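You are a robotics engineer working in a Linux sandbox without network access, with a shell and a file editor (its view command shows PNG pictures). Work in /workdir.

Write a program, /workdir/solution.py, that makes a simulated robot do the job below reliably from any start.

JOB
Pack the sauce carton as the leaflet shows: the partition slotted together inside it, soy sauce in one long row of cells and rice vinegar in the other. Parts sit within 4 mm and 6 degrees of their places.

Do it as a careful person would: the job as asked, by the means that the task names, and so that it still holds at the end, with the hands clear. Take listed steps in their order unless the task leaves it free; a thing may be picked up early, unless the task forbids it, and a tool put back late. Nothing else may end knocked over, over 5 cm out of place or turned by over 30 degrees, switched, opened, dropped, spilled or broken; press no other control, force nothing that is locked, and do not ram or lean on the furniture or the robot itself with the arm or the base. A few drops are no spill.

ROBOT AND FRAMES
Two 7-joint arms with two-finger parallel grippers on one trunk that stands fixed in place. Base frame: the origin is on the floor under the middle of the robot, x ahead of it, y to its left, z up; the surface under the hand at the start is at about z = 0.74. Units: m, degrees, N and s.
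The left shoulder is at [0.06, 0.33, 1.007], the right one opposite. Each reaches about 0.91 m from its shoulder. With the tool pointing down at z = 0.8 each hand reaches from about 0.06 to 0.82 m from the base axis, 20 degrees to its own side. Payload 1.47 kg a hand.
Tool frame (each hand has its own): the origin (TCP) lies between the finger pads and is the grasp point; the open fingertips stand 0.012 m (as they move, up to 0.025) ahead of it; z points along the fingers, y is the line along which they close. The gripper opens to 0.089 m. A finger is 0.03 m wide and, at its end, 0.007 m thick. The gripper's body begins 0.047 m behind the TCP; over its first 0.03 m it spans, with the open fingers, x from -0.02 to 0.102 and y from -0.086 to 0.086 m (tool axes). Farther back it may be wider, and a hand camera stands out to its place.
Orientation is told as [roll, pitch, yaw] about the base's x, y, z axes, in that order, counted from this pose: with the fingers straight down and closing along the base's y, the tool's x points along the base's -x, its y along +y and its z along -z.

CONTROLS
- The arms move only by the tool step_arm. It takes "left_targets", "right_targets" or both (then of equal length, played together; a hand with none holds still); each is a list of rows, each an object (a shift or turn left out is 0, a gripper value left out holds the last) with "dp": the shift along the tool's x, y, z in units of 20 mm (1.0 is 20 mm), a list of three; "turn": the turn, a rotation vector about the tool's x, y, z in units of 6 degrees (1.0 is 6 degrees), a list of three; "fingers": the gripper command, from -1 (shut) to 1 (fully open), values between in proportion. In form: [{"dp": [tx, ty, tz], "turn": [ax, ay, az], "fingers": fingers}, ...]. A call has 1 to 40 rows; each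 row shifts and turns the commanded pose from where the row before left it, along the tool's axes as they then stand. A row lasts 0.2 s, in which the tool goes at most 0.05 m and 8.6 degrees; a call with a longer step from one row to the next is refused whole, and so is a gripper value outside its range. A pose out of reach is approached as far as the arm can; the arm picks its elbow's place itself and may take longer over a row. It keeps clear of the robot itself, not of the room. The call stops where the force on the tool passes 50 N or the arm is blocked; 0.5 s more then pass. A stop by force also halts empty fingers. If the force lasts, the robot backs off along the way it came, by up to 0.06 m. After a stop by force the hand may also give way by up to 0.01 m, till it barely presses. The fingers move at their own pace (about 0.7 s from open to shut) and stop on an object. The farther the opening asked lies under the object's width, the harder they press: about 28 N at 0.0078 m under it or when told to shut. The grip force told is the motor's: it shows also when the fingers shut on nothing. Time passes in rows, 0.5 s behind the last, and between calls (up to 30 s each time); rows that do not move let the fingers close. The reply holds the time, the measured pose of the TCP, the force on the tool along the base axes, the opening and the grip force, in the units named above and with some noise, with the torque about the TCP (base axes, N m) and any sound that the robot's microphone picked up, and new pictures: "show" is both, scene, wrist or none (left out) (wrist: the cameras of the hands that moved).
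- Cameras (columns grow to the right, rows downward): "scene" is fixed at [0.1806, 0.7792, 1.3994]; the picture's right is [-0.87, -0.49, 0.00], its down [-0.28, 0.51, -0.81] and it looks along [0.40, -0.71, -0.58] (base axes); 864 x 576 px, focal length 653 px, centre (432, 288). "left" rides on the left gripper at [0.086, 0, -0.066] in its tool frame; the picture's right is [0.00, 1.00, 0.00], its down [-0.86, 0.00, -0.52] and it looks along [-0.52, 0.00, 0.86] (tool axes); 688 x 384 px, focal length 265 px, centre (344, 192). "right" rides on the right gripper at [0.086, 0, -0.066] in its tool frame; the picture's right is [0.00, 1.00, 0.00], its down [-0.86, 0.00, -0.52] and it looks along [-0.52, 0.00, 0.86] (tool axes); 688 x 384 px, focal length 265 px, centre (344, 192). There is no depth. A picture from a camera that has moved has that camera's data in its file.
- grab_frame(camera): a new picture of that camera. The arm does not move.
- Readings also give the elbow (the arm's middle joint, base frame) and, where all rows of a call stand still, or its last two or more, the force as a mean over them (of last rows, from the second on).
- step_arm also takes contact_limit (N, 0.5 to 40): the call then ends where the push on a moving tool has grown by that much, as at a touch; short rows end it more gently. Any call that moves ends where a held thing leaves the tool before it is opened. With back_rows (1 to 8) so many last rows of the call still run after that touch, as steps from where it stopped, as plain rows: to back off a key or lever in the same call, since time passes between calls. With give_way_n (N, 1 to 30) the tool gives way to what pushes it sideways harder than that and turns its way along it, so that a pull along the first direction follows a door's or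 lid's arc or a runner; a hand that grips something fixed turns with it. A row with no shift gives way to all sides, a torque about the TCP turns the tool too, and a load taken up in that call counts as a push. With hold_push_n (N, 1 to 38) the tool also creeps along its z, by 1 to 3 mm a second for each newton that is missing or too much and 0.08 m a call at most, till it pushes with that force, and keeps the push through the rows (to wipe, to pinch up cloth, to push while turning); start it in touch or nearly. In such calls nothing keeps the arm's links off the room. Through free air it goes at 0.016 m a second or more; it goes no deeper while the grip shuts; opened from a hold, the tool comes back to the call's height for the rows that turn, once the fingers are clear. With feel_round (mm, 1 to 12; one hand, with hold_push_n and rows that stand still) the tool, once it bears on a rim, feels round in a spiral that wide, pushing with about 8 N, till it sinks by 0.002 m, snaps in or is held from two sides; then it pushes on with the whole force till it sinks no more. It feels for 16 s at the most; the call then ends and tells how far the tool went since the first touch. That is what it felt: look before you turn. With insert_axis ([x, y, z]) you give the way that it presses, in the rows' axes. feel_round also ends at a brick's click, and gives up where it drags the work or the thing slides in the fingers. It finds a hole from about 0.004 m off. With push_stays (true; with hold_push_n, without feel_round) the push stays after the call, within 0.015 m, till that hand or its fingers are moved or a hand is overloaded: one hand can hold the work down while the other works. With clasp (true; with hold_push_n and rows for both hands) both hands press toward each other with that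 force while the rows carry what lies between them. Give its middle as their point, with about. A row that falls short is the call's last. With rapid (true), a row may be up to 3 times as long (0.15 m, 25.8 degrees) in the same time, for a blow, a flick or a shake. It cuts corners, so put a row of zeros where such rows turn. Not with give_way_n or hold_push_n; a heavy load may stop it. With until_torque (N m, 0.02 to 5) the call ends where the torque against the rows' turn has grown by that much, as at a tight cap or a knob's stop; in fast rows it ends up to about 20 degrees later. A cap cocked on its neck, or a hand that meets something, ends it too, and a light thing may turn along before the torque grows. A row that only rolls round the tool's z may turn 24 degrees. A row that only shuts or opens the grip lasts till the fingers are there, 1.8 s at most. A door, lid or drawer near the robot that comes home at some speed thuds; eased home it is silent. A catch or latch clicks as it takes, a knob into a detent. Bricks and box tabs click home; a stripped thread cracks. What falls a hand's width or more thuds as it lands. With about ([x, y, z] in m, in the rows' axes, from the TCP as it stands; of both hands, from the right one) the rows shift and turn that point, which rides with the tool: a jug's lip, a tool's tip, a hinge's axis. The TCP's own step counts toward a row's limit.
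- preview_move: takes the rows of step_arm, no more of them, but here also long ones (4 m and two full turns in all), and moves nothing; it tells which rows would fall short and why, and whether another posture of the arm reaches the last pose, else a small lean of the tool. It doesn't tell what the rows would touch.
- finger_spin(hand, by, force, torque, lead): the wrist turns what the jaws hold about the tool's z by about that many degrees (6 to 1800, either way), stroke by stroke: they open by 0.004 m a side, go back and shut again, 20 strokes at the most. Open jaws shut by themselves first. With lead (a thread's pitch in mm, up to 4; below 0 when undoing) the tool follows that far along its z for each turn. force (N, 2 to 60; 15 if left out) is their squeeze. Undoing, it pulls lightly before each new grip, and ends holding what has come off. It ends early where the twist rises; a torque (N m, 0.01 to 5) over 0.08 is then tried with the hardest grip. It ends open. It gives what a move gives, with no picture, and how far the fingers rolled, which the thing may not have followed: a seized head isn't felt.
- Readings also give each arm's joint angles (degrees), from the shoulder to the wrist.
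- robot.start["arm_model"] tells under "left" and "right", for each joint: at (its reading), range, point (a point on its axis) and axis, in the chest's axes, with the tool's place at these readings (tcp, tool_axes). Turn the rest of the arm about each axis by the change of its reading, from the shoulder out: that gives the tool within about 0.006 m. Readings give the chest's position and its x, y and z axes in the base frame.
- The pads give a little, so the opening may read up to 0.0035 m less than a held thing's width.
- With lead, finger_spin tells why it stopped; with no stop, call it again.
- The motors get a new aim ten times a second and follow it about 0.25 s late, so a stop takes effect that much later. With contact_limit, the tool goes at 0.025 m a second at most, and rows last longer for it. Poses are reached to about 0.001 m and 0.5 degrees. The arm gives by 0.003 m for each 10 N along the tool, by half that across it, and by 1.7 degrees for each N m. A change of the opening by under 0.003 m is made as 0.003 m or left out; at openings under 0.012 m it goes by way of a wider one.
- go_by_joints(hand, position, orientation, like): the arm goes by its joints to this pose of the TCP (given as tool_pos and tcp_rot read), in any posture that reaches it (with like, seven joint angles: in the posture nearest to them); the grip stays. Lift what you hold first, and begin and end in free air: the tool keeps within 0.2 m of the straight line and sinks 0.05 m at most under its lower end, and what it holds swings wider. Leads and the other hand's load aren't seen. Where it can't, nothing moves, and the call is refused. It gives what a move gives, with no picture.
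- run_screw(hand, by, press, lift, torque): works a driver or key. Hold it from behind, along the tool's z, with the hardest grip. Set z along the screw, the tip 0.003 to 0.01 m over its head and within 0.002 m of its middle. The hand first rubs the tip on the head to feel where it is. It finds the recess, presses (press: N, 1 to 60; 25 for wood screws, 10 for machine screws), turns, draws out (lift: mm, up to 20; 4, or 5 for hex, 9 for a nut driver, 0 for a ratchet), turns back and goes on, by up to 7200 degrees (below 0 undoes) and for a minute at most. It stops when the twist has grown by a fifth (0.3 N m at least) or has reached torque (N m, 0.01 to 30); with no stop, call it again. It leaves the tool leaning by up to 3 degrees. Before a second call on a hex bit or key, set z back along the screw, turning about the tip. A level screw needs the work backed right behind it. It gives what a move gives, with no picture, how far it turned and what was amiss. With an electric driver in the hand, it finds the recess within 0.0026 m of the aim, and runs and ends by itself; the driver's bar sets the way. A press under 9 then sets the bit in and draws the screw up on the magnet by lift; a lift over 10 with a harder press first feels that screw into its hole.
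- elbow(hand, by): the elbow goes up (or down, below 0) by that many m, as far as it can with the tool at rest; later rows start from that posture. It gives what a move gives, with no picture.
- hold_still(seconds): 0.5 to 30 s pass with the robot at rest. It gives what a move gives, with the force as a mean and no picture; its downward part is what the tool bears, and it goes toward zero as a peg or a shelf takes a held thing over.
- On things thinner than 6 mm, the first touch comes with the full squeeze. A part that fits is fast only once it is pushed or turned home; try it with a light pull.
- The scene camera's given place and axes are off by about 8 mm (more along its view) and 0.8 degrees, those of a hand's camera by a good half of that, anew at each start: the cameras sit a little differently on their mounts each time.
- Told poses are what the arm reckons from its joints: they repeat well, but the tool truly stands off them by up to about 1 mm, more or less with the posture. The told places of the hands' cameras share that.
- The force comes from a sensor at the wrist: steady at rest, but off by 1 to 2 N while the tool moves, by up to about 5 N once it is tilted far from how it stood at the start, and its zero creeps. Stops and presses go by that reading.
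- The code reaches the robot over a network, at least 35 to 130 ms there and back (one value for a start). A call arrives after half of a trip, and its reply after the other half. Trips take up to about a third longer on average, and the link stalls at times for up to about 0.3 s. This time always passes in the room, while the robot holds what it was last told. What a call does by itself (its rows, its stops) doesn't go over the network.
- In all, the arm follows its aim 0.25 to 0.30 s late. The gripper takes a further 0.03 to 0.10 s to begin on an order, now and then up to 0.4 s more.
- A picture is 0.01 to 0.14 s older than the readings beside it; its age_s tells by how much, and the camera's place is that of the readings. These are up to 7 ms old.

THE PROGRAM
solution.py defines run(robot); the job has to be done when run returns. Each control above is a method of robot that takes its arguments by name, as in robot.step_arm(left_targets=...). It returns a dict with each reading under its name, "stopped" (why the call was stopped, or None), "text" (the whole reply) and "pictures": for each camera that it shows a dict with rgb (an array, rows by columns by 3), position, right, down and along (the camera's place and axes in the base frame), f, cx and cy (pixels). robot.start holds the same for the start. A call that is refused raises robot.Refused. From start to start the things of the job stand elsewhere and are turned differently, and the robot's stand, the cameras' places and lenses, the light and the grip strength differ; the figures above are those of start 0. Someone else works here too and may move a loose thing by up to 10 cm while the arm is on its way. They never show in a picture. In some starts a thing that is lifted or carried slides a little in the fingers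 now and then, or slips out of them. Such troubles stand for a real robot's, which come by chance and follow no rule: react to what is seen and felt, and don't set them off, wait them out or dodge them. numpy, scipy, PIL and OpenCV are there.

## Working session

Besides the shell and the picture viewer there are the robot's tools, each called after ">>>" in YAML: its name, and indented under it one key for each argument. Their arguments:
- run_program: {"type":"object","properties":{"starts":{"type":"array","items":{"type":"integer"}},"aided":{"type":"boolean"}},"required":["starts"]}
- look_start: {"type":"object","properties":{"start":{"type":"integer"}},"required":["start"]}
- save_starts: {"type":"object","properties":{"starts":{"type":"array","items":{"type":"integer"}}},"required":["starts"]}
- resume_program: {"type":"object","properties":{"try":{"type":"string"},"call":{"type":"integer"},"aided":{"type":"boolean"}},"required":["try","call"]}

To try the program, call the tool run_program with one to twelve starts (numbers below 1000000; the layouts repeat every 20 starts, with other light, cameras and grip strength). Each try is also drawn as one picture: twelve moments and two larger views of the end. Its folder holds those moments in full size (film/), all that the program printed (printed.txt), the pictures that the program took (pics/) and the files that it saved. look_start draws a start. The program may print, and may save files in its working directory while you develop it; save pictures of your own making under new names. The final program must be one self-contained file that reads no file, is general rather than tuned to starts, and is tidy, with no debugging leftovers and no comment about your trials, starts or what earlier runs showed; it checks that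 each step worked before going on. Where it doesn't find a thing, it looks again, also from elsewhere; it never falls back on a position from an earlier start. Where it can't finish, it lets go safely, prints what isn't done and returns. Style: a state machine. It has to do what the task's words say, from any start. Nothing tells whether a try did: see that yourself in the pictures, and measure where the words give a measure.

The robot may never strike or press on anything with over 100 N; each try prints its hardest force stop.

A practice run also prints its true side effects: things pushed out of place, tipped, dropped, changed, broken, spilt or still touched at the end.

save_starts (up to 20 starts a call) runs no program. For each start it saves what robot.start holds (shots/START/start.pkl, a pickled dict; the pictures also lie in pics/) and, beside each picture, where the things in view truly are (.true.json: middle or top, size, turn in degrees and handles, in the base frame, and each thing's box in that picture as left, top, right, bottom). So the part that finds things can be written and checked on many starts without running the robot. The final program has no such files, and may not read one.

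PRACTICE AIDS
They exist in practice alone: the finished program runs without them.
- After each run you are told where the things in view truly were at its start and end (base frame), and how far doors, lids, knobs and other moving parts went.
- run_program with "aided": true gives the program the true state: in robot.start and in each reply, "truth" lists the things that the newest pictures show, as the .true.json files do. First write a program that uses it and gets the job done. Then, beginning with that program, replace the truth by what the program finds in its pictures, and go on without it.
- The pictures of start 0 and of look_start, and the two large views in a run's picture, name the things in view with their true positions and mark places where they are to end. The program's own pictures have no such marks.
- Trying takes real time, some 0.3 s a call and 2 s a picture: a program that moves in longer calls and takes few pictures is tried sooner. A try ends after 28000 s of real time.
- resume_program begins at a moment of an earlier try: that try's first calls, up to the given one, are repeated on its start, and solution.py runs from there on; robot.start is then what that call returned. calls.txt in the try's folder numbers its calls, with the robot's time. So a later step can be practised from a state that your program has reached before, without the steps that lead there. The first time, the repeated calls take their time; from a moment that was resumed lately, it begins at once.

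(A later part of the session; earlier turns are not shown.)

View /workdir/dev/m0.jpg

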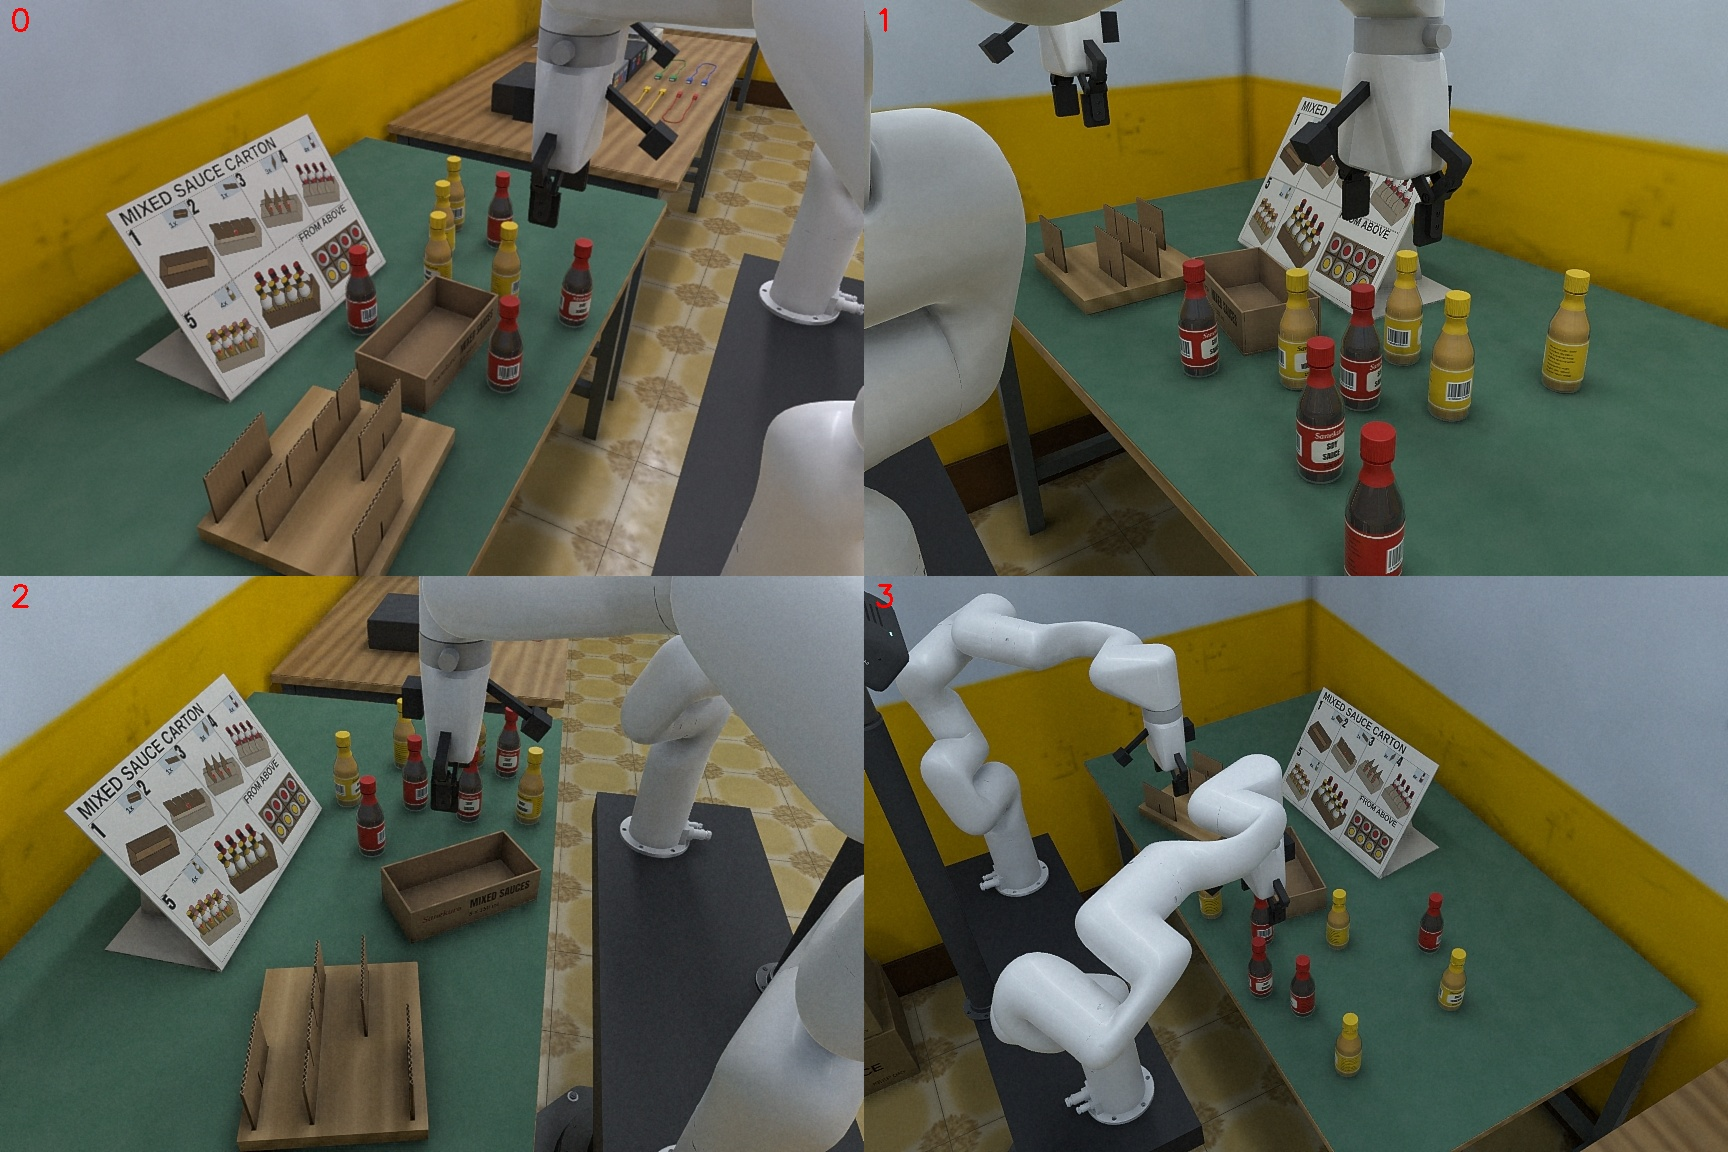

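View /workdir/dev/m4.jpg

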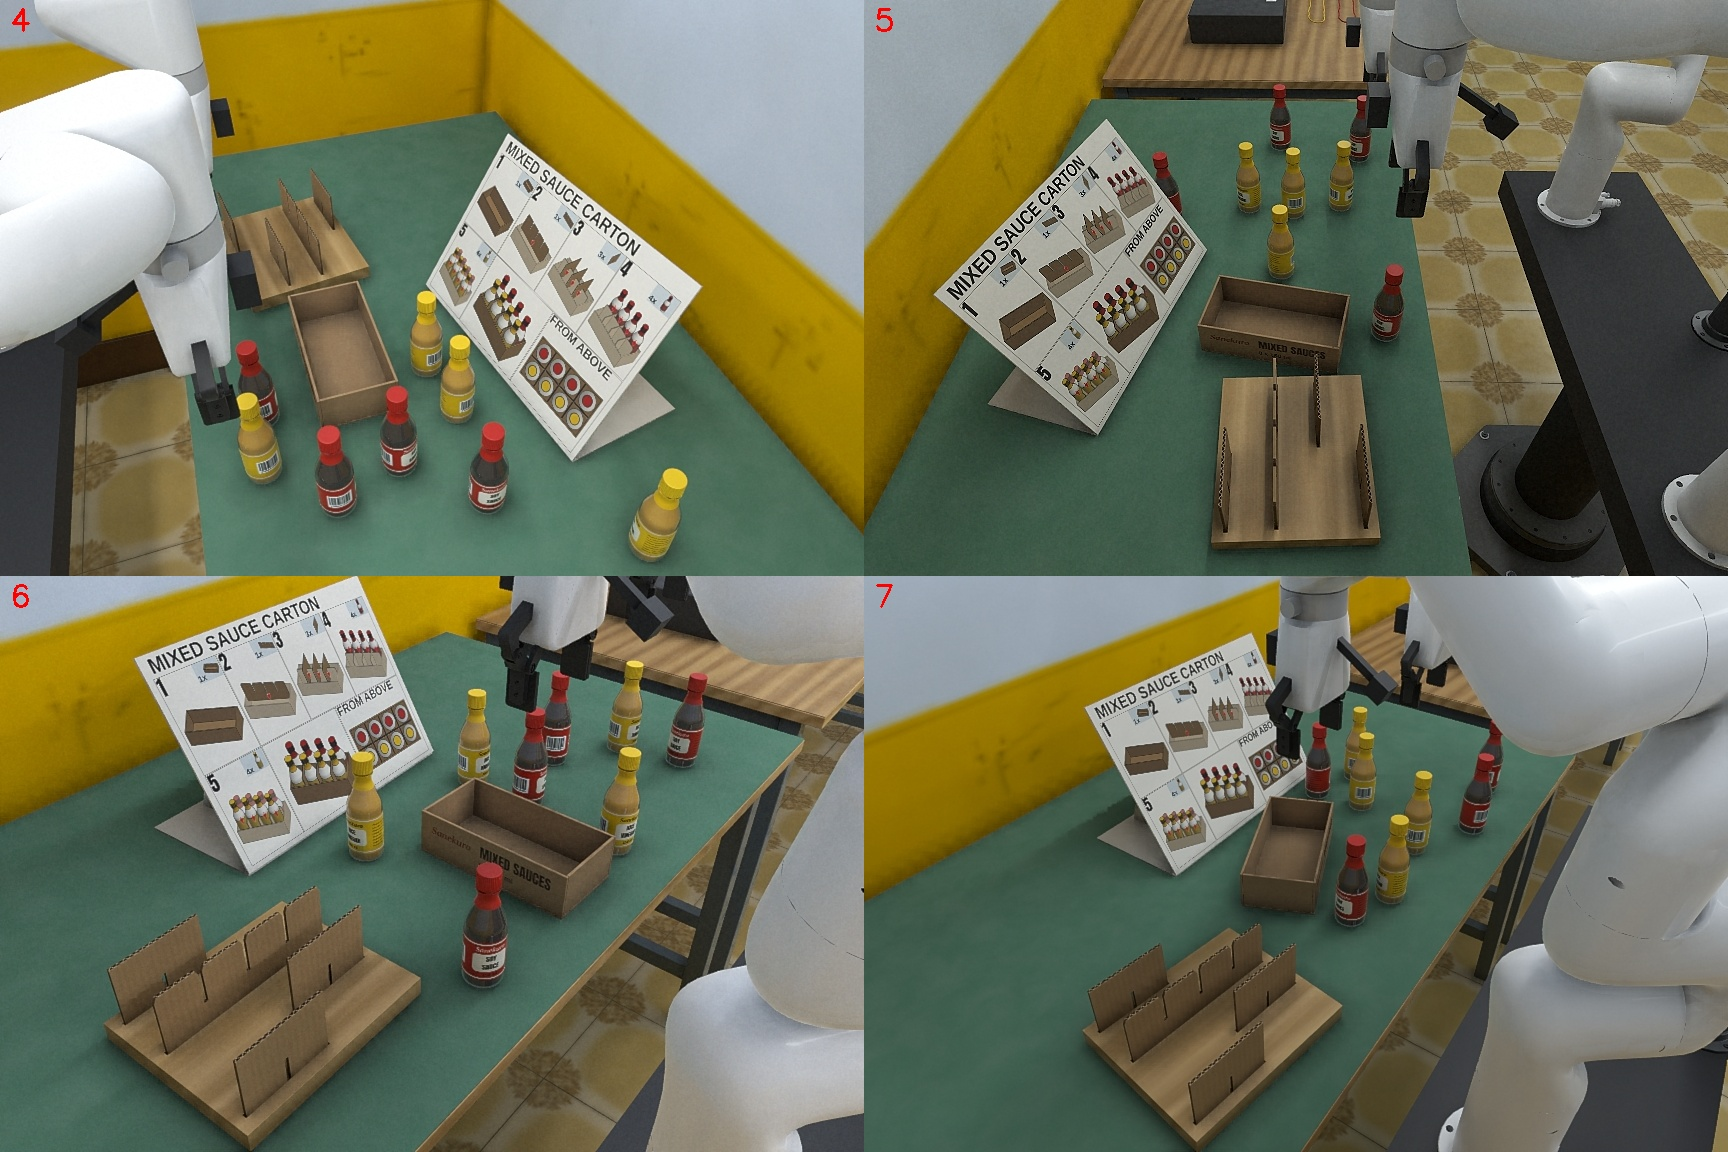

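View /workdir/dev/m16.jpg

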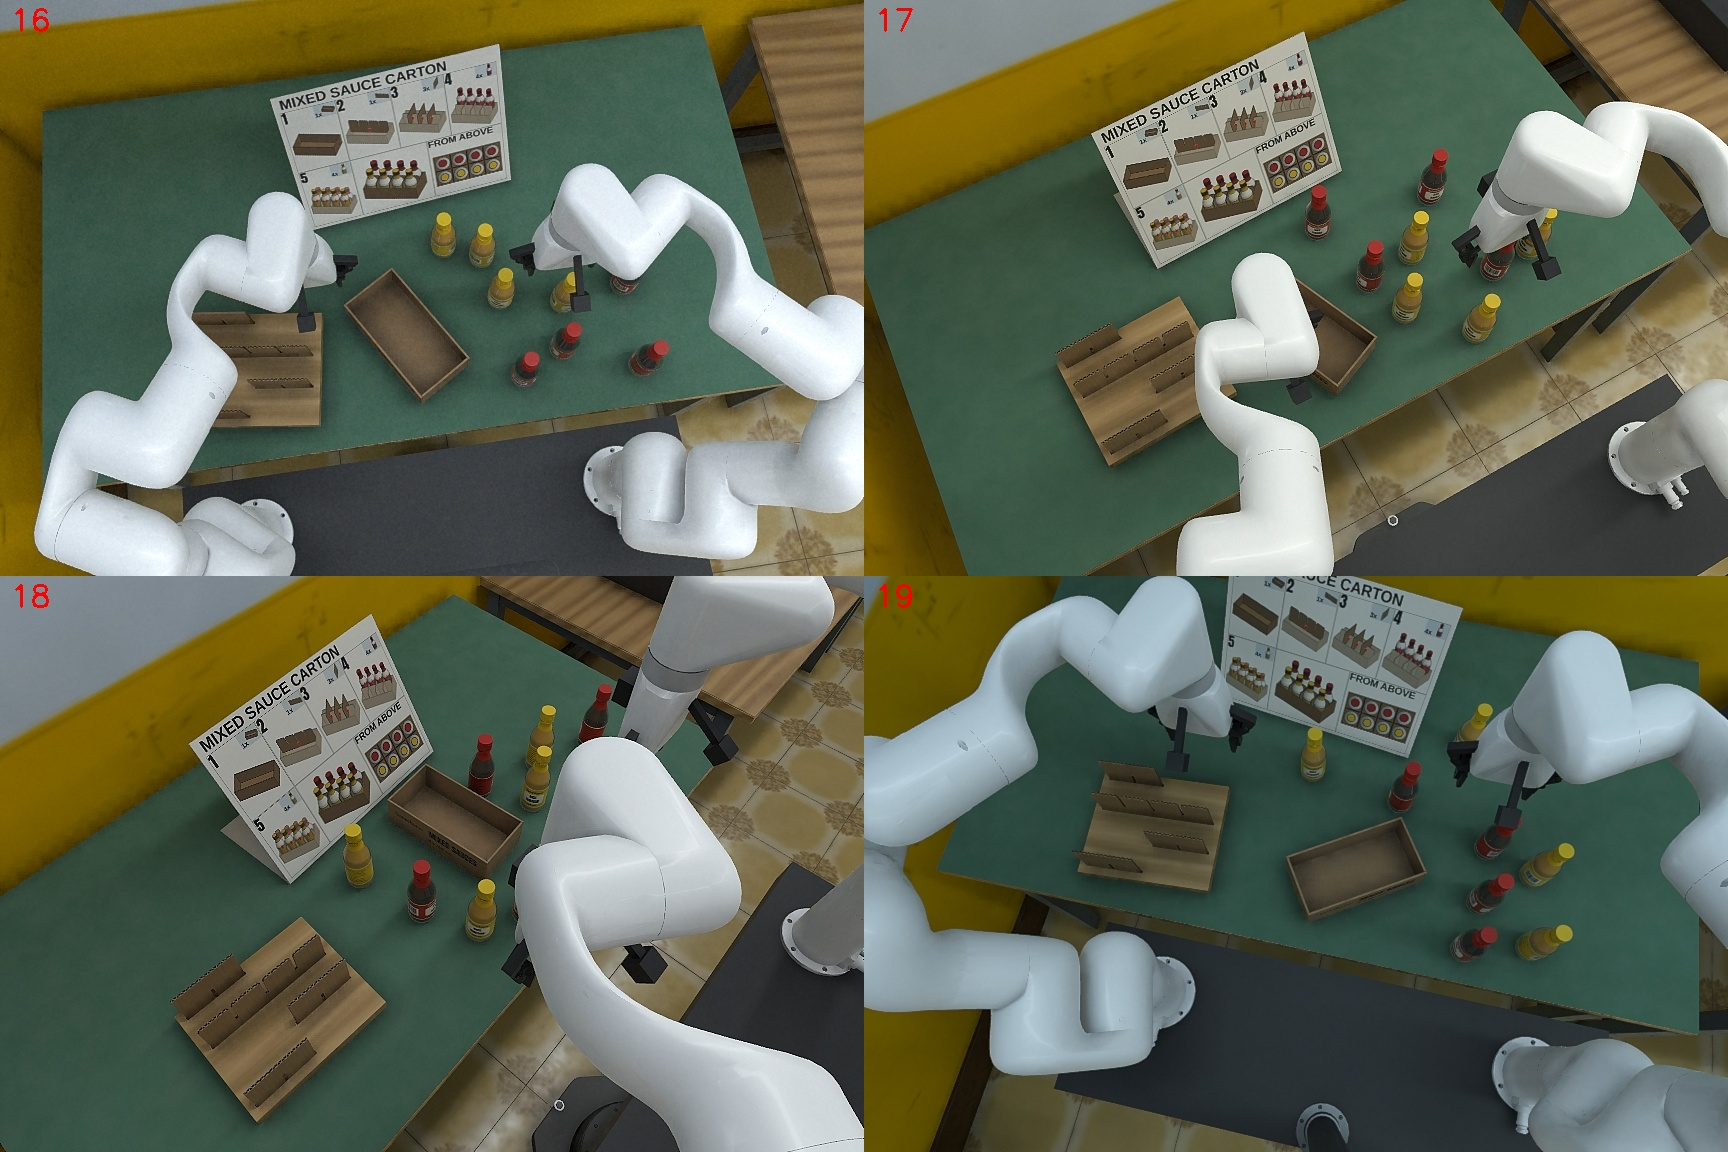

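```bash
cd /workdir; cat > dev/lib0.py <<'E'
import numpy as np, pickle, cv2, time
from scipy.spatial.transform import Rotation as Rot
R0=np.diag([-1.,1.,-1.])
def rpy2R(r): return Rot.from_euler('xyz',r,degrees=True).as_matrix()@R0
def R2rpy(R): return Rot.from_matrix(R@R0).as_euler('xyz',degrees=True)
class H:
    def __init__(s,robot):
        s.r=robot; s.last=robot.start; s.shots=[]; s.truth=robot.start.get('truth')
    def pose(s,h): return np.array(s.last[h+'_tool_pos']), rpy2R(s.last[h+'_tcp_rot'])
    def rows(s,h,p,R,f=None,step=0.04,ang=7.5,hold=0):
        p0,Ra=s.pose(h); p=np.array(p,float)
        rv=Rot.from_matrix(Ra.T@R).as_rotvec(degrees=True)
        n=int(max(1,np.ceil(np.linalg.norm(p-p0)/step),np.ceil(np.linalg.norm(rv)/ang)))
        rows=[];Rc=Ra
        for i in range(n):
            row={'dp':list(Rc.T@(p-p0)/n/0.02),'turn':list(rv/n/6)}
            if f is not None: row['fingers']=f
            rows.append(row); Rc=Rc@Rot.from_rotvec(rv/n,degrees=True).as_matrix()
        return rows+[{'dp':[0,0,0]}]*hold
    def move(s,h,p,rpy,f=None,step=0.04,ang=7.5,hold=0,**kw):
        R=rpy2R(rpy) if np.ndim(rpy)==1 else rpy
        rows=s.rows(h,p,R,f,step,ang,hold)
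        for i in range(0,len(rows),40):
            s.last=s.r.step_arm(**{h+'_targets':rows[i:i+40]},**kw)
            if s.last['stopped']: break
        q,Q=s.pose(h)
        print(h,'t %.1f'%s.last['t'],'err mm',np.round((q-p)*1e3,1),'ang',np.round(Rot.from_matrix(Q@R.T).as_rotvec(degrees=True),1),'F',s.last[h+'_ft_force'],'w',s.last[h+'_width'],s.last[h+'_grasp_force'],s.last['stopped'])
        return s.last
    def grip(s,h,f,n=1):
        s.last=s.r.step_arm(**{h+'_targets':[{'fingers':f}]*n}); print(h,'grip t %.1f'%s.last['t'],s.last[h+'_width'],s.last[h+'_grasp_force'],s.last[h+'_ft_force']); return s.last
    def shot(s,cam,tag=''):
        r=s.r.grab_frame(camera=cam)
        if 'truth' in r: s.truth=r['truth']
        s.shots.append(dict(cam=cam,tag=tag,pic=r['pictures'][cam],read={k:v for k,v in r.items() if k not in('pictures',)},last={k:v for k,v in s.last.items() if k not in('pictures',)}))
        return r
    def save(s,name='shots.pkl'): pickle.dump(s.shots,open(name,'wb'))
E
cat dev/lib0.py > solution.py; cat >> solution.py <<'E'
def run(robot):
    h=H(robot)
    print(robot.start.keys()); print(robot.start['truth'])
    r=h.move('left',[0.55,0.08,1.02],[0,-35,0]); print(r['text']); print(r.keys())
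    r=h.shot('left','leaflet'); print(r['text'][:1500]); print(r.keys())
    h.move('left',[0.70,0.05,1.0],[0,-35,0]); h.shot('left','leaflet')
    h.move('left',[0.58,0.093,0.95],[0,0,0],hold=2); h.shot('left','carton')
    h.move('left',[0.552,0.093,0.93],[0,0,-90],hold=2); h.shot('left','carton')
    h.move('left',[0.552,0.093,1.0],[0,0,0])
    h.move('left',[0.55,0.373,0.95],[0,0,6],hold=2); h.shot('left','strips')
    h.move('left',[0.56,0.373,0.875],[0,0,6],hold=2); h.shot('left','strips')
    h.move('left',[0.44,0.419,0.88],[0,-20,6],hold=2); h.shot('left','strips')
    h.move('left',[0.558,0.373,0.90],[0,0,-84],hold=2); h.shot('left','strips')
    h.shot('scene')
    for f in (0.5,0,-0.5,-0.7,-1):
        h.grip('left',f); h.shot('left','f')
    print(robot.preview_move(left_targets=h.rows('left',[0.9,0.3,0.9],rpy2R([0,0,0]))))
    h.save()
E
```

```text
(no output)
```

>>> run_program:
  starts: [0]
  aided: true

```text
start 0: the program ran to its end; ended at 30 s after 29 calls; force stops 0; side effects: none; picture: runs/002_start0/film.png
truly, at the start (base frame, m): open sauce carton middle [0.552, 0.093, 0.773], turned -92.0 degrees; long partition strip middle [0.558, 0.373, 0.795], turned -84.0 degrees; short partition strip middle [0.504, 0.309, 0.795], turned -84.0 degrees; short partition strip middle [0.616, 0.437, 0.795], turned -84.0 degrees; short partition strip middle [0.437, 0.419, 0.795], turned -84.0 degrees; soy sauce bottle middle [0.683, 0.085, 0.815], turned 11.0 degrees; soy sauce bottle middle [0.597, -0.27, 0.815], turned 43.0 degrees; soy sauce bottle middle [0.388, -0.099, 0.815], turned -134.0 degrees; soy sauce bottle middle [0.428, 0.098, 0.815], turned -21.0 degrees; rice vinegar bottle middle [0.677, -0.181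, 0.815], turned 83.0 degrees; rice vinegar bottle middle [0.51, -0.094, 0.815], turned 28.0 degrees; rice vinegar bottle middle [0.709, -0.288, 0.815], turned -13.0 degrees; rice vinegar bottle middle [0.627, -0.071, 0.815], turned 166.0 degrees; strip holder middle [0.533, 0.37, 0.753], turned -84.0 degrees
truly, at the end (base frame, m): open sauce carton middle [0.552, 0.093, 0.773], turned -92.0 degrees; long partition strip middle [0.558, 0.373, 0.795], turned -84.0 degrees; short partition strip middle [0.504, 0.309, 0.795], turned -84.0 degrees; short partition strip middle [0.616, 0.437, 0.795], turned -84.0 degrees; short partition strip middle [0.437, 0.419, 0.795], turned -84.0 degrees; soy sauce bottle middle [0.683, 0.085, 0.815], turned 11.0 degrees; soy sauce bottle middle [0.597, -0.27, 0.815], turned 43.0 degrees; soy sauce bottle middle [0.388, -0.099, 0.815], turned -134.0 degrees; soy sauce bottle middle [0.428, 0.098, 0.815], turned -21.0 degrees; rice vinegar bottle middle [0.677, -0.181, 0.815], turned 83.0 degrees; rice vinegar bottle middle [0.51, -0.094, 0.815], turned 28.0 degrees; rice vinegar bottle middle [0.709, -0.288, 0.815], turned -13.0 degrees; rice vinegar bottle middle [0.627, -0.071, 0.815], turned 166.0 degrees; strip holder middle [0.533, 0.37, 0.753], turned -84.0 degrees
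.1]
{'stopped': None, 'text': 'left hand would fall short: row 8, 9, 10, 11 (row 8: joint 7 at its end (1 is at the shoulder); short by 0.009 m and 1.0 degrees; no clear posture reaches the last pose from here)', 'left hand would fall short': 'row 8, 9, 10, 11 (row 8: joint 7 at its end (1 is at the shoulder); short by 0.009 m and 1.0 degrees; no clear posture reaches the last pose from here)', 'truth': [{'name': 'open sauce carton', 'centre': [0.552, 0.093, 0.773], 'size': [0.229, 0.117, 0.066], 'yaw': -92.0, 'tilt': 0, 'foot_top_z': [0.74, 0.806]}, {'name': 'long partition strip', 'centre': [0.558, 0.373, 0.795], 'size': [0.219, 0.004, 0.09], 'yaw': -84.0, 'tilt': 0, 'foot_top_z': [0.75, 0.84]}, {'name': 'short partition strip', 'centre': [0.504, 0.309, 0.795], 'size': [0.107, 0.004, 0.09], 'yaw': -84.0, 'tilt': 0, 'foot_top_z': [0.75, 0.84]}, {'name': 'short partition strip', 'centre': [0.616, 0.437, 0.795], 'size': [0.107, 0.004, 0.09], 'yaw': -84.0, 'tilt': 0, 'foot_top_z': [0.75, 0.84]}, {'name': 'short partition strip', 'centre': [0.437, 0.419, 0.795], 'size': [0.107, 0.004, 0.09], 'yaw': -84.0, 'tilt': 0, 'foot_top_z': [0.75, 0.84]}, {'name': 'soy sauce bottle', 'centre': [0.683, 0.085, 0.815], 'size': [0.048, 0.048, 0.15], 'yaw': 11.0, 'tilt': 0, 'foot_top_z': [0.74, 0.89]}, {'name': 'soy sauce bottle', 'centre': [0.597, -0.27, 0.815], 'size': [0.048, 0.048, 0.15], 'yaw': 43.0, 'tilt': 0, 'foot_top_z': [0.74, 0.89]}, {'name': 'soy sauce bottle', 'centre': [0.388, -0.099, 0.815], 'size': [0.048, 0.048, 0.15], 'yaw': -134.0, 'tilt': 0, 'foot_top_z': [0.74, 0.89]}, {'name': 'soy sauce bottle', 'centre': [0.428, 0.098, 0.815], 'size': [0.048, 0.048, 0.15], 'yaw': -21.0, 'tilt': 0, 'foot_top_z': [0.74, 0.89]}, {'name': 'rice vinegar bottle', 'centre': [0.677, -0.181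, 0.815], 'size': [0.048, 0.048, 0.15], 'yaw': 83.0, 'tilt': 0, 'foot_top_z': [0.74, 0.89]}, {'name': 'rice vinegar bottle', 'centre': [0.51, -0.094, 0.815], 'size': [0.048, 0.048, 0.15], 'yaw': 28.0, 'tilt': 0, 'foot_top_z': [0.74, 0.89]}, {'name': 'rice vinegar bottle', 'centre': [0.709, -0.288, 0.815], 'size': [0.048, 0.048, 0.15], 'yaw': -13.0, 'tilt': 0, 'foot_top_z': [0.74, 0.89]}, {'name': 'rice vinegar bottle', 'centre': [0.627, -0.071, 0.815], 'size': [0.048, 0.048, 0.15], 'yaw': 166.0, 'tilt': 0, 'foot_top_z': [0.74, 0.89]}, {'name': 'strip holder', 'centre': [0.533, 0.37, 0.753], 'size': [0.25, 0.215, 0.026], 'yaw': -84.0, 'tilt': 0, 'foot_top_z': [0.74, 0.766]}], 'pictures': {}}
```

```bash
cd /workdir; ls runs/002_start0 runs/002_start0/pics | head -60; cut -c1-260 runs/002_start0/printed.txt | grep -v "^\[{" | head -90; cat runs/002_start0/calls.txt | cut -c1-150 | head
```

```text
runs/002_start0:
calls.txt
film
film.png
pics
printed.txt
shots.pkl
solution.py

runs/002_start0/pics:
000_left.json
000_left.png
000_right.json
000_right.png
000_scene.json
000_scene.png
002_left.json
002_left.png
004_left.json
004_left.png
007_left.json
007_left.png
009_left.json
009_left.png
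013_left.json
013_left.png
016_left.json
016_left.png
018_left.json
018_left.png
020_left.json
020_left.png
022_scene.json
022_scene.png
024_left.json
024_left.png
026_left.json
026_left.png
028_left.json
028_left.png
030_left.json
030_left.png
033_left.json
033_left.png
dict_keys(['stopped', 'text', 't', 'left_tool_pos', 'left_tcp_rot', 'left_ft_force', 'left_moment', 'left_width', 'left_grasp_force', 'left_joint angles', 'left_elbow', 'right_tool_pos', 'right_tcp_rot', 'right_ft_force', 'right_moment', 'right_width', 'right_
left t 2.0 err mm [ 0.3 -0.2 -0.4] ang [-0.   0.2  0.2] F [0.5, 0.2, 0.0] w 0.0888 0.0 None
t: 2.0
left_tool_pos: [0.5503, 0.0798, 1.0196]
left_tcp_rot: [0.0, -34.8, 0.2]
left_ft_force: [0.5, 0.2, 0.0]
left_moment: [-0.05, 0.08, -0.03]
left_width: 0.0888
left_grasp_force: 0.0
left_joint angles: [54.0, -4.5, -22.4, 124.2, -35.3, 34.3, -123.5]
left_elbow: [0.0909, 0.3208, 1.303]
right_tool_pos: [0.4278, -0.179, 1.0787]
right_tcp_rot: [-0.2, -0.2, -0.1]
right_ft_force: [0.0, 0.0, -0.4]
right_moment: [0.0, 0.0, 0.0]
right_width: 0.0888
right_grasp_force: 0.0
right_joint angles: [83.1, -26.4, -47.9, 114.2, -19.6, 84.5, -139.6]
right_elbow: [0.087, -0.4329, 1.2849]
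left joints allow a turn about the tool's z of: [50.0, -300.0]
chest position: [0.0001, 0.0001, 1.0069]
chest axes: [[1.0, 0.0, 0.0], [0.0, 1.0, 0.0], [0.0, 0.0, 1.0]]
dict_keys(['stopped', 'text', 't', 'left_tool_pos', 'left_tcp_rot', 'left_ft_force', 'left_moment', 'left_width', 'left_grasp_force', 'left_joint angles', 'left_elbow', 'right_tool_pos', 'right_tcp_rot', 'right_ft_force', 'right_moment', 'right_width', 'right_
taken
dict_keys(['stopped', 'text', 'taken', 'truth', 'pictures'])
left t 4.4 err mm [-0.3  0.1  1.9] ang [-0.2 -0.3 -0.3] F [0.2, -0.4, -0.3] w 0.0888 0.1 None
left t 7.3 err mm [-0.1 -0.8 -1.1] ang [ 0.2  0.1 -0.1] F [0.2, 0.0, 0.4] w 0.0888 0.0 None
left t 10.7 err mm [ 7.6 -1.4  5.9] ang [-0.1  0.1 27.5] F [0.5, 0.1, 0.0] w 0.0888 0.0 None
left t 13.3 err mm [ 0.  -0.1 -1. ] ang [ 0.1 -0.1 -0.2] F [0.1, -0.1, -0.2] w 0.0888 0.1 None
left t 16.8 err mm [0.6 1.  1.5] ang [ 0.1 -0.2 -0.1] F [0.1, 0.1, 0.3] w 0.0888 0.0 None
left t 18.4 err mm [-0.4  0.3 -0.6] ang [-0.1  0.1 -0.1] F [-0.4, -0.2, 0.2] w 0.0888 0.0 None
left t 20.4 err mm [-0.2 -0.5  0.4] ang [0.1 0.  0.3] F [-0.1, -0.1, 0.2] w 0.0888 0.1 None
left t 23.4 err mm [-62.4  23.7 -10.2] ang [-7.3 -8.9 46.3] F [-0.2, -0.2, -0.1] w 0.0888 0.1 None
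left grip t 24.9 0.0669 0.0 [-0.3, -0.2, 0.0]
left grip t 26.1 0.0441 0.1 [-0.2, -0.2, 0.0]
left grip t 27.4 0.0219 0.0 [-0.3, -0.1, -0.1]
left grip t 28.6 0.0129 0.0 [-0.3, -0.2, -0.1]
left grip t 29.8 0.0 22.8 [-0.1, -0.2, -0.1]
{'stopped': None, 'text': 'left hand would fall short: row 8, 9, 10, 11 (row 8: joint 7 at its end (1 is at the shoulder); short by 0.009 m and 1.0 degrees; no clear posture reaches the last pose from here)', 'left hand would fall short': 'row 8, 9, 10, 11 (ro
1 2.0 s step_arm
2 2.1 s grab_frame
3 4.4 s step_arm
4 4.5 s grab_frame
5 7.3 s step_arm
6 7.5 s grab_frame
7 10.7 s step_arm
8 10.9 s grab_frame
9 13.3 s step_arm
10 16.8 s step_arm
```

```bash
cd /workdir; cat > dev/view.py <<'E'
import sys,cv2,numpy as np
# view.py out scale cols files...
out,sc,cols=sys.argv[1],float(sys.argv[2]),int(sys.argv[3])
ims=[]
for f in sys.argv[4:]:
    im=cv2.imread(f)
    if 'left' in f or 'right' in f: im=im[::-1,::-1].copy()
    im=cv2.resize(im,None,fx=sc,fy=sc,interpolation=cv2.INTER_CUBIC)
    cv2.putText(im,f.split('/')[-1],(5,15),0,0.5,(255,255,255),1)
    ims.append(im)
H=max(i.shape[0] for i in ims);W=max(i.shape[1] for i in ims)
ims=[cv2.copyMakeBorder(i,0,H-i.shape[0],0,W-i.shape[1],0) for i in ims]
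while len(ims)%cols: ims.append(np.zeros_like(ims[0]))
cv2.imwrite(out,np.vstack([np.hstack(ims[i:i+cols]) for i in range(0,len(ims),cols)]))
E
P=runs/002_start0/pics; python3 dev/view.py dev/v.jpg 1.4 2 $P/004_left.png $P/007_left.png $P/009_left.png $P/013_left.png $P/016_left.png $P/018_left.png
```

```text
(no output)
```

View /workdir/dev/v.jpg

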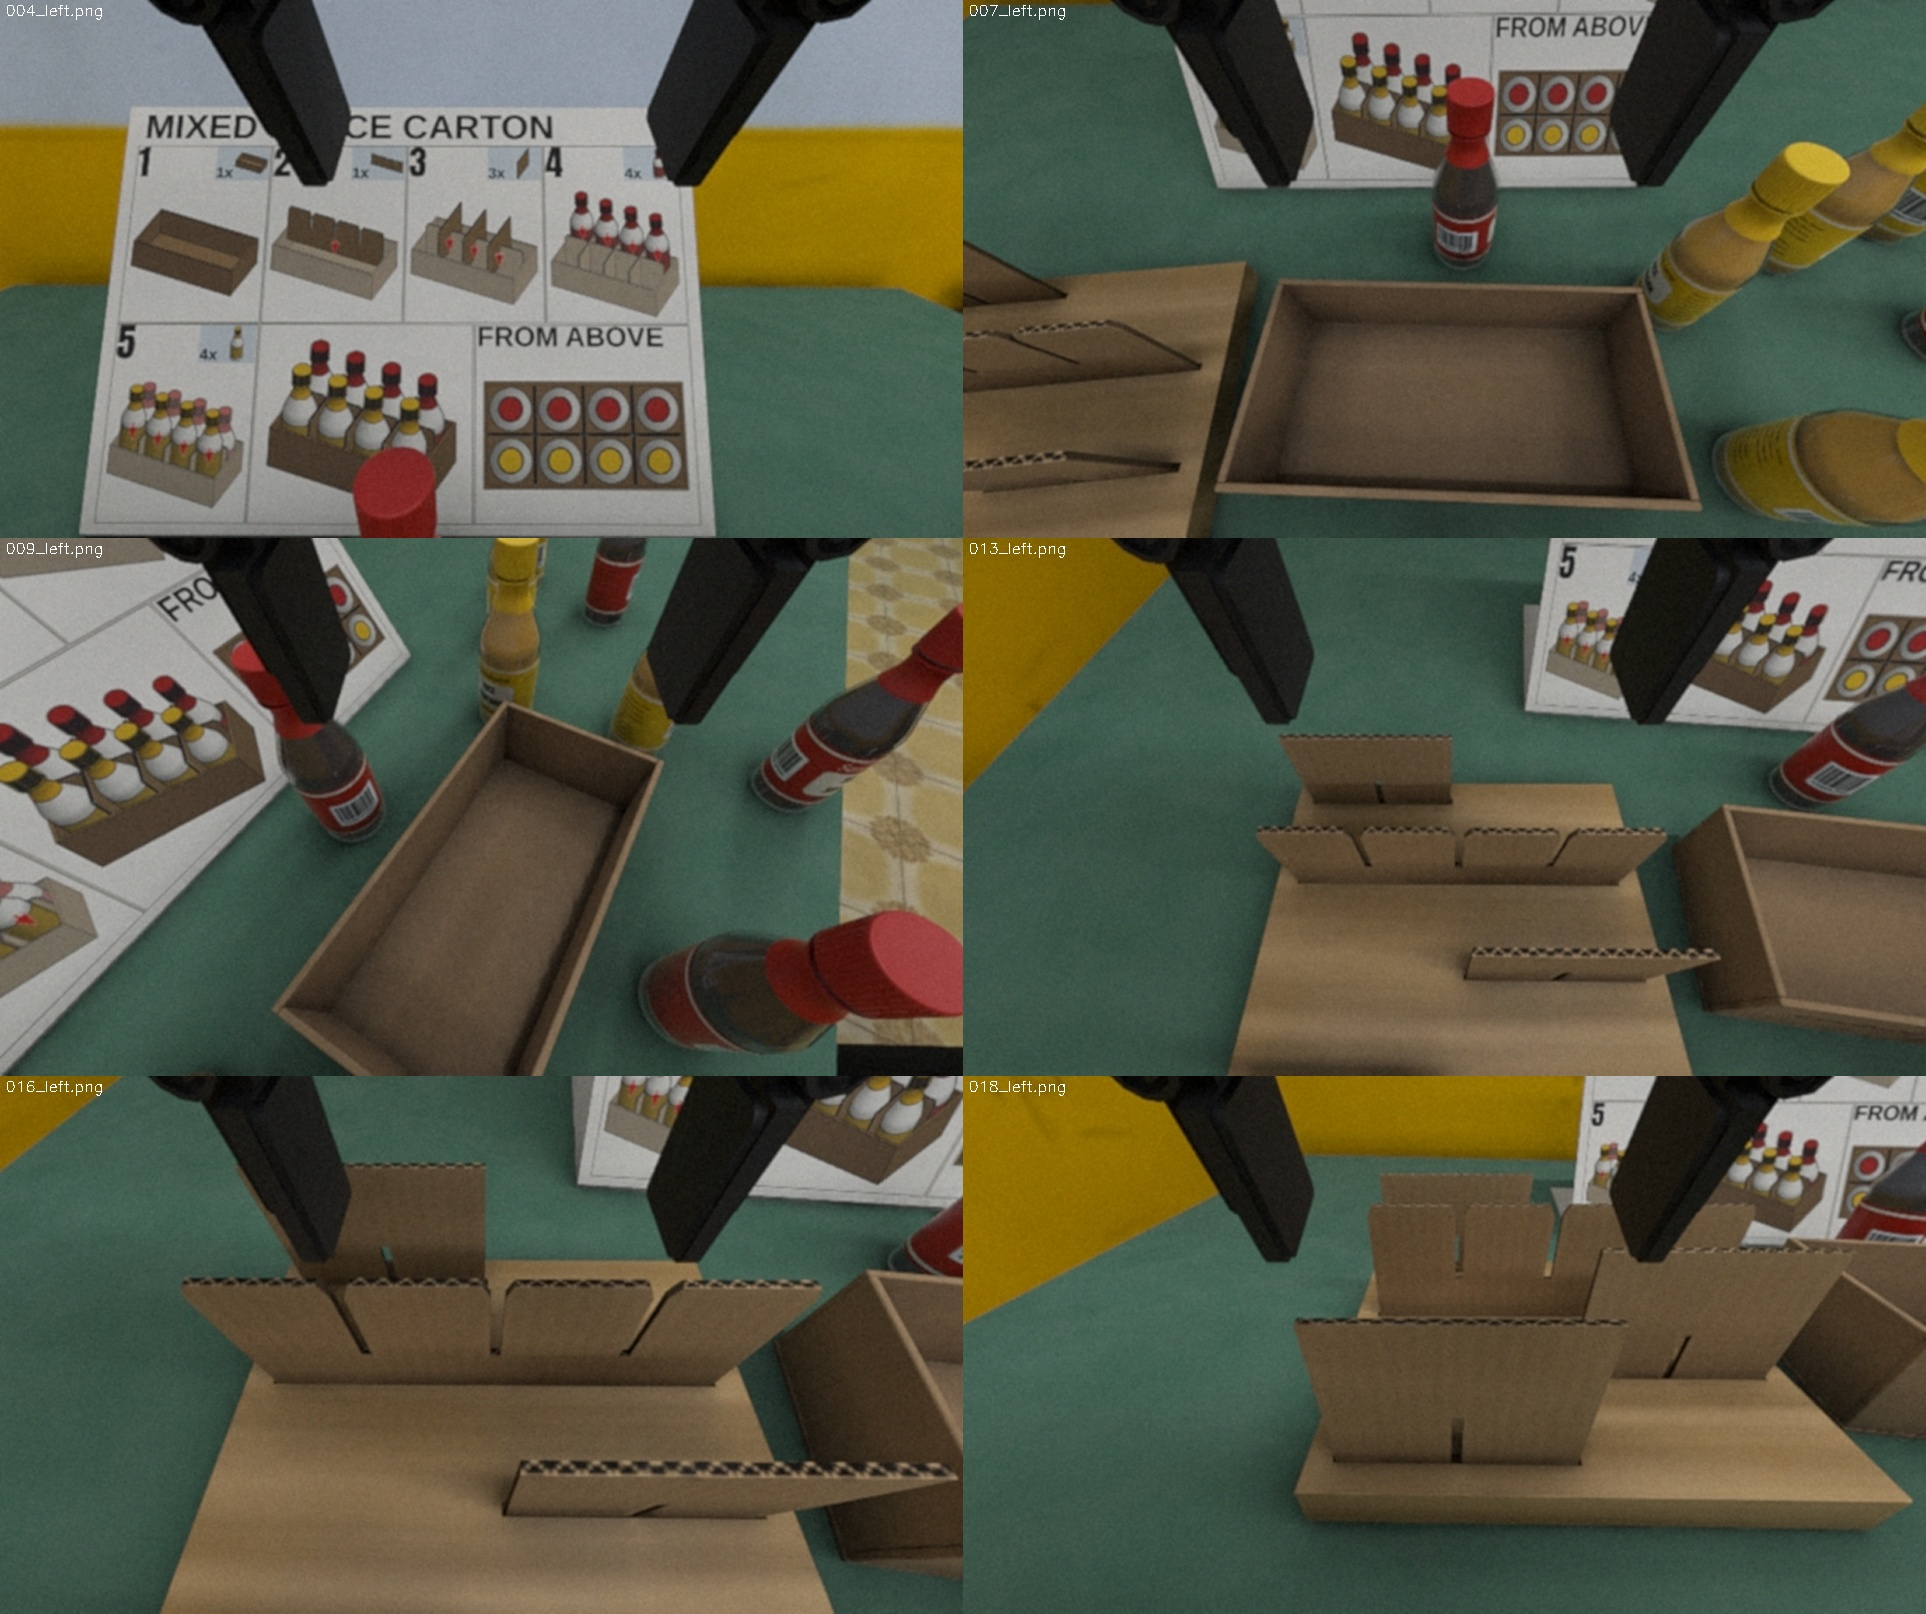

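```bash
cd /workdir; cat > dev/lib1.py <<'E'
import numpy as np, pickle, cv2, time
from scipy.spatial.transform import Rotation as Rot
R0=np.diag([-1.,1.,-1.])
def rpy2R(r): return Rot.from_euler('xyz',r,degrees=True).as_matrix()@R0
def R2rpy(R): return Rot.from_matrix(R@R0).as_euler('xyz',degrees=True)
def fing(w): return float(np.clip(w/0.0888*2-1,-1,1))
def u(a): return np.array([np.cos(np.radians(a)),np.sin(np.radians(a)),0])
Z=np.array([0,0,1.])
class H:
    def __init__(s,robot):
        s.r=robot; s.last=robot.start; s.shots=[]; s.truth=robot.start.get('truth')
        s.cmd={h:s.pose(h) for h in('left','right')}
    def pose(s,h): return np.array(s.last[h+'_tool_pos']), rpy2R(s.last[h+'_tcp_rot'])
    def rows(s,h,p,R,f=None,step=0.04,ang=7.5,hold=0):
        p0,Ra=s.cmd[h]; p=np.array(p,float)
        rv=Rot.from_matrix(Ra.T@R).as_rotvec(degrees=True)
        n=int(max(1,np.ceil(np.linalg.norm(p-p0)/step),np.ceil(np.linalg.norm(rv)/ang)))
        rows=[];Rc=Ra
        for i in range(n):
            row={'dp':list(Rc.T@(p-p0)/n/0.02),'turn':list(rv/n/6)}
            if f is not None: row['fingers']=f
            rows.append(row); Rc=Rc@Rot.from_rotvec(rv/n,degrees=True).as_matrix()
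        return rows+[{'dp':[0,0,0]}]*hold
    def move(s,h,p,rpy,f=None,step=0.04,ang=7.5,hold=0,**kw):
        R=rpy2R(rpy) if np.ndim(rpy)==1 else rpy
        rows=s.rows(h,p,R,f,step,ang,hold)
        for i in range(0,len(rows),40):
            s.last=s.r.step_arm(**{h+'_targets':rows[i:i+40]},**kw)
            if s.last['stopped']: break
        q,Q=s.pose(h)
        s.cmd[h]=(q,Q) if s.last['stopped'] else (np.array(p,float),R)
        print(h,'t %.1f'%s.last['t'],'z %.4f'%q[2],'err',np.round((q-p)*1e3,1),'ang',np.round(Rot.from_matrix(Q@R.T).as_rotvec(degrees=True),1),'F',s.last[h+'_ft_force'],'M',s.last[h+'_moment'],'w',s.last[h+'_width'],s.last[h+'_grasp_force'],s.last['stopped'])
        return s.last
    def grip(s,h,f,n=1):
        s.last=s.r.step_arm(**{h+'_targets':[{'fingers':f}]*n}); print(h,'grip t %.1f'%s.last['t'],s.last[h+'_width'],s.last[h+'_grasp_force'],s.last[h+'_ft_force'],s.last['stopped']); return s.last
    def shot(s,cam,tag=''):
        r=s.r.grab_frame(camera=cam)
        if 'truth' in r: s.truth=r['truth']
        s.shots.append(dict(cam=cam,tag=tag,pic=r['pictures'][cam],truth=r.get('truth'),last={k:v for k,v in s.last.items() if k not in('pictures',)}))
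        return r
    def tell(s,key):
        for t in s.truth:
            if any(k in t['name'] for k in key): print('     ',t['name'],t['centre'],t['yaw'],t['tilt'],t['foot_top_z'])
    def save(s,name='shots.pkl'): pickle.dump(s.shots,open(name,'wb'))
E
cat dev/lib1.py > solution.py; cat >> solution.py <<'E'
def run(robot):
    h=H(robot)
    T=robot.start['truth']
    car=[t for t in T if 'carton' in t['name']][0]; lo=[t for t in T if 'long' in t['name']][0]; sh=[t for t in T if 'short' in t['name']]
    c=np.array(car['centre']); cy=car['yaw']%180
    def at(p,z): return np.array([p[0],p[1],z])
    y=lo['yaw']%180; p=lo['centre']
    h.move('left',at(p,0.95),[0,0,y],f=fing(0.03))
    h.move('left',at(p,0.95),[0,0,y]);h.move('left',at(p,0.95),[0,0,y],hold=3)
    h.move('left',at(p,0.88),[0,0,y],hold=2); h.shot('left','above long')
    h.move('left',at(p,0.835),[0,0,y],hold=2); h.shot('left','at long')
    h.grip('left',-1); h.shot('left','grip long')
    h.move('left',at(p,0.87),[0,0,y],step=0.01,hold=2)
    h.move('left',at(p,1.0),[0,0,y],hold=2); h.shot('left','lift long'); h.shot('scene'); h.tell(['long'])
    h.move('left',at(c,1.0),[0,0,cy],hold=2)
    h.move('left',at(c,0.90),[0,0,cy],hold=2); h.shot('left','over carton'); h.tell(['long','carton'])
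    h.move('left',at(c,0.835),[0,0,cy],step=0.01,hold=2)
    h.move('left',at(c,0.825),[0,0,cy],step=0.002,contact_limit=2); h.shot('left','in carton'); h.tell(['long','carton'])
    h.grip('left',fing(0.02)); h.shot('left','released'); h.tell(['long','carton'])
    h.move('left',at(c,0.90),[0,0,cy],step=0.02,hold=2); h.shot('left','released'); h.tell(['long','carton'])
    h.move('left',at(c,1.0),[0,0,cy])
    for k,t in zip((0,-1,1),sh):
        y=t['yaw']%180; p=np.array(t['centre'])-0.027*u(y)
        h.move('left',at(p,0.98),[0,0,y],f=fing(0.03))
        h.move('left',at(p,0.835),[0,0,y],hold=2)
        h.grip('left',-1); h.shot('left','grip short')
        h.move('left',at(p,0.87),[0,0,y],step=0.01)
        h.move('left',at(p,1.0),[0,0,y],hold=2); h.shot('left','lift short')
        y=cy-90; p=c+k*0.0555*u(cy)-0.027*u(y)
        h.move('left',at(p,1.0),[0,0,y],hold=2)
        h.move('left',at(p,0.925),[0,0,y],hold=2); h.shot('left','over slot'); h.tell(['strip','carton'])
        h.move('left',at(p,0.825),[0,0,y],step=0.005,contact_limit=3); h.shot('left','in slot'); h.tell(['strip','carton'])
        h.grip('left',fing(0.02))
        h.move('left',at(p,0.90),[0,0,y],step=0.02,hold=2); h.shot('left','released'); h.tell(['strip','carton'])
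        h.move('left',at(p,1.0),[0,0,y])
    h.shot('scene')
    h.save()
E
```

```text
(no output)
```

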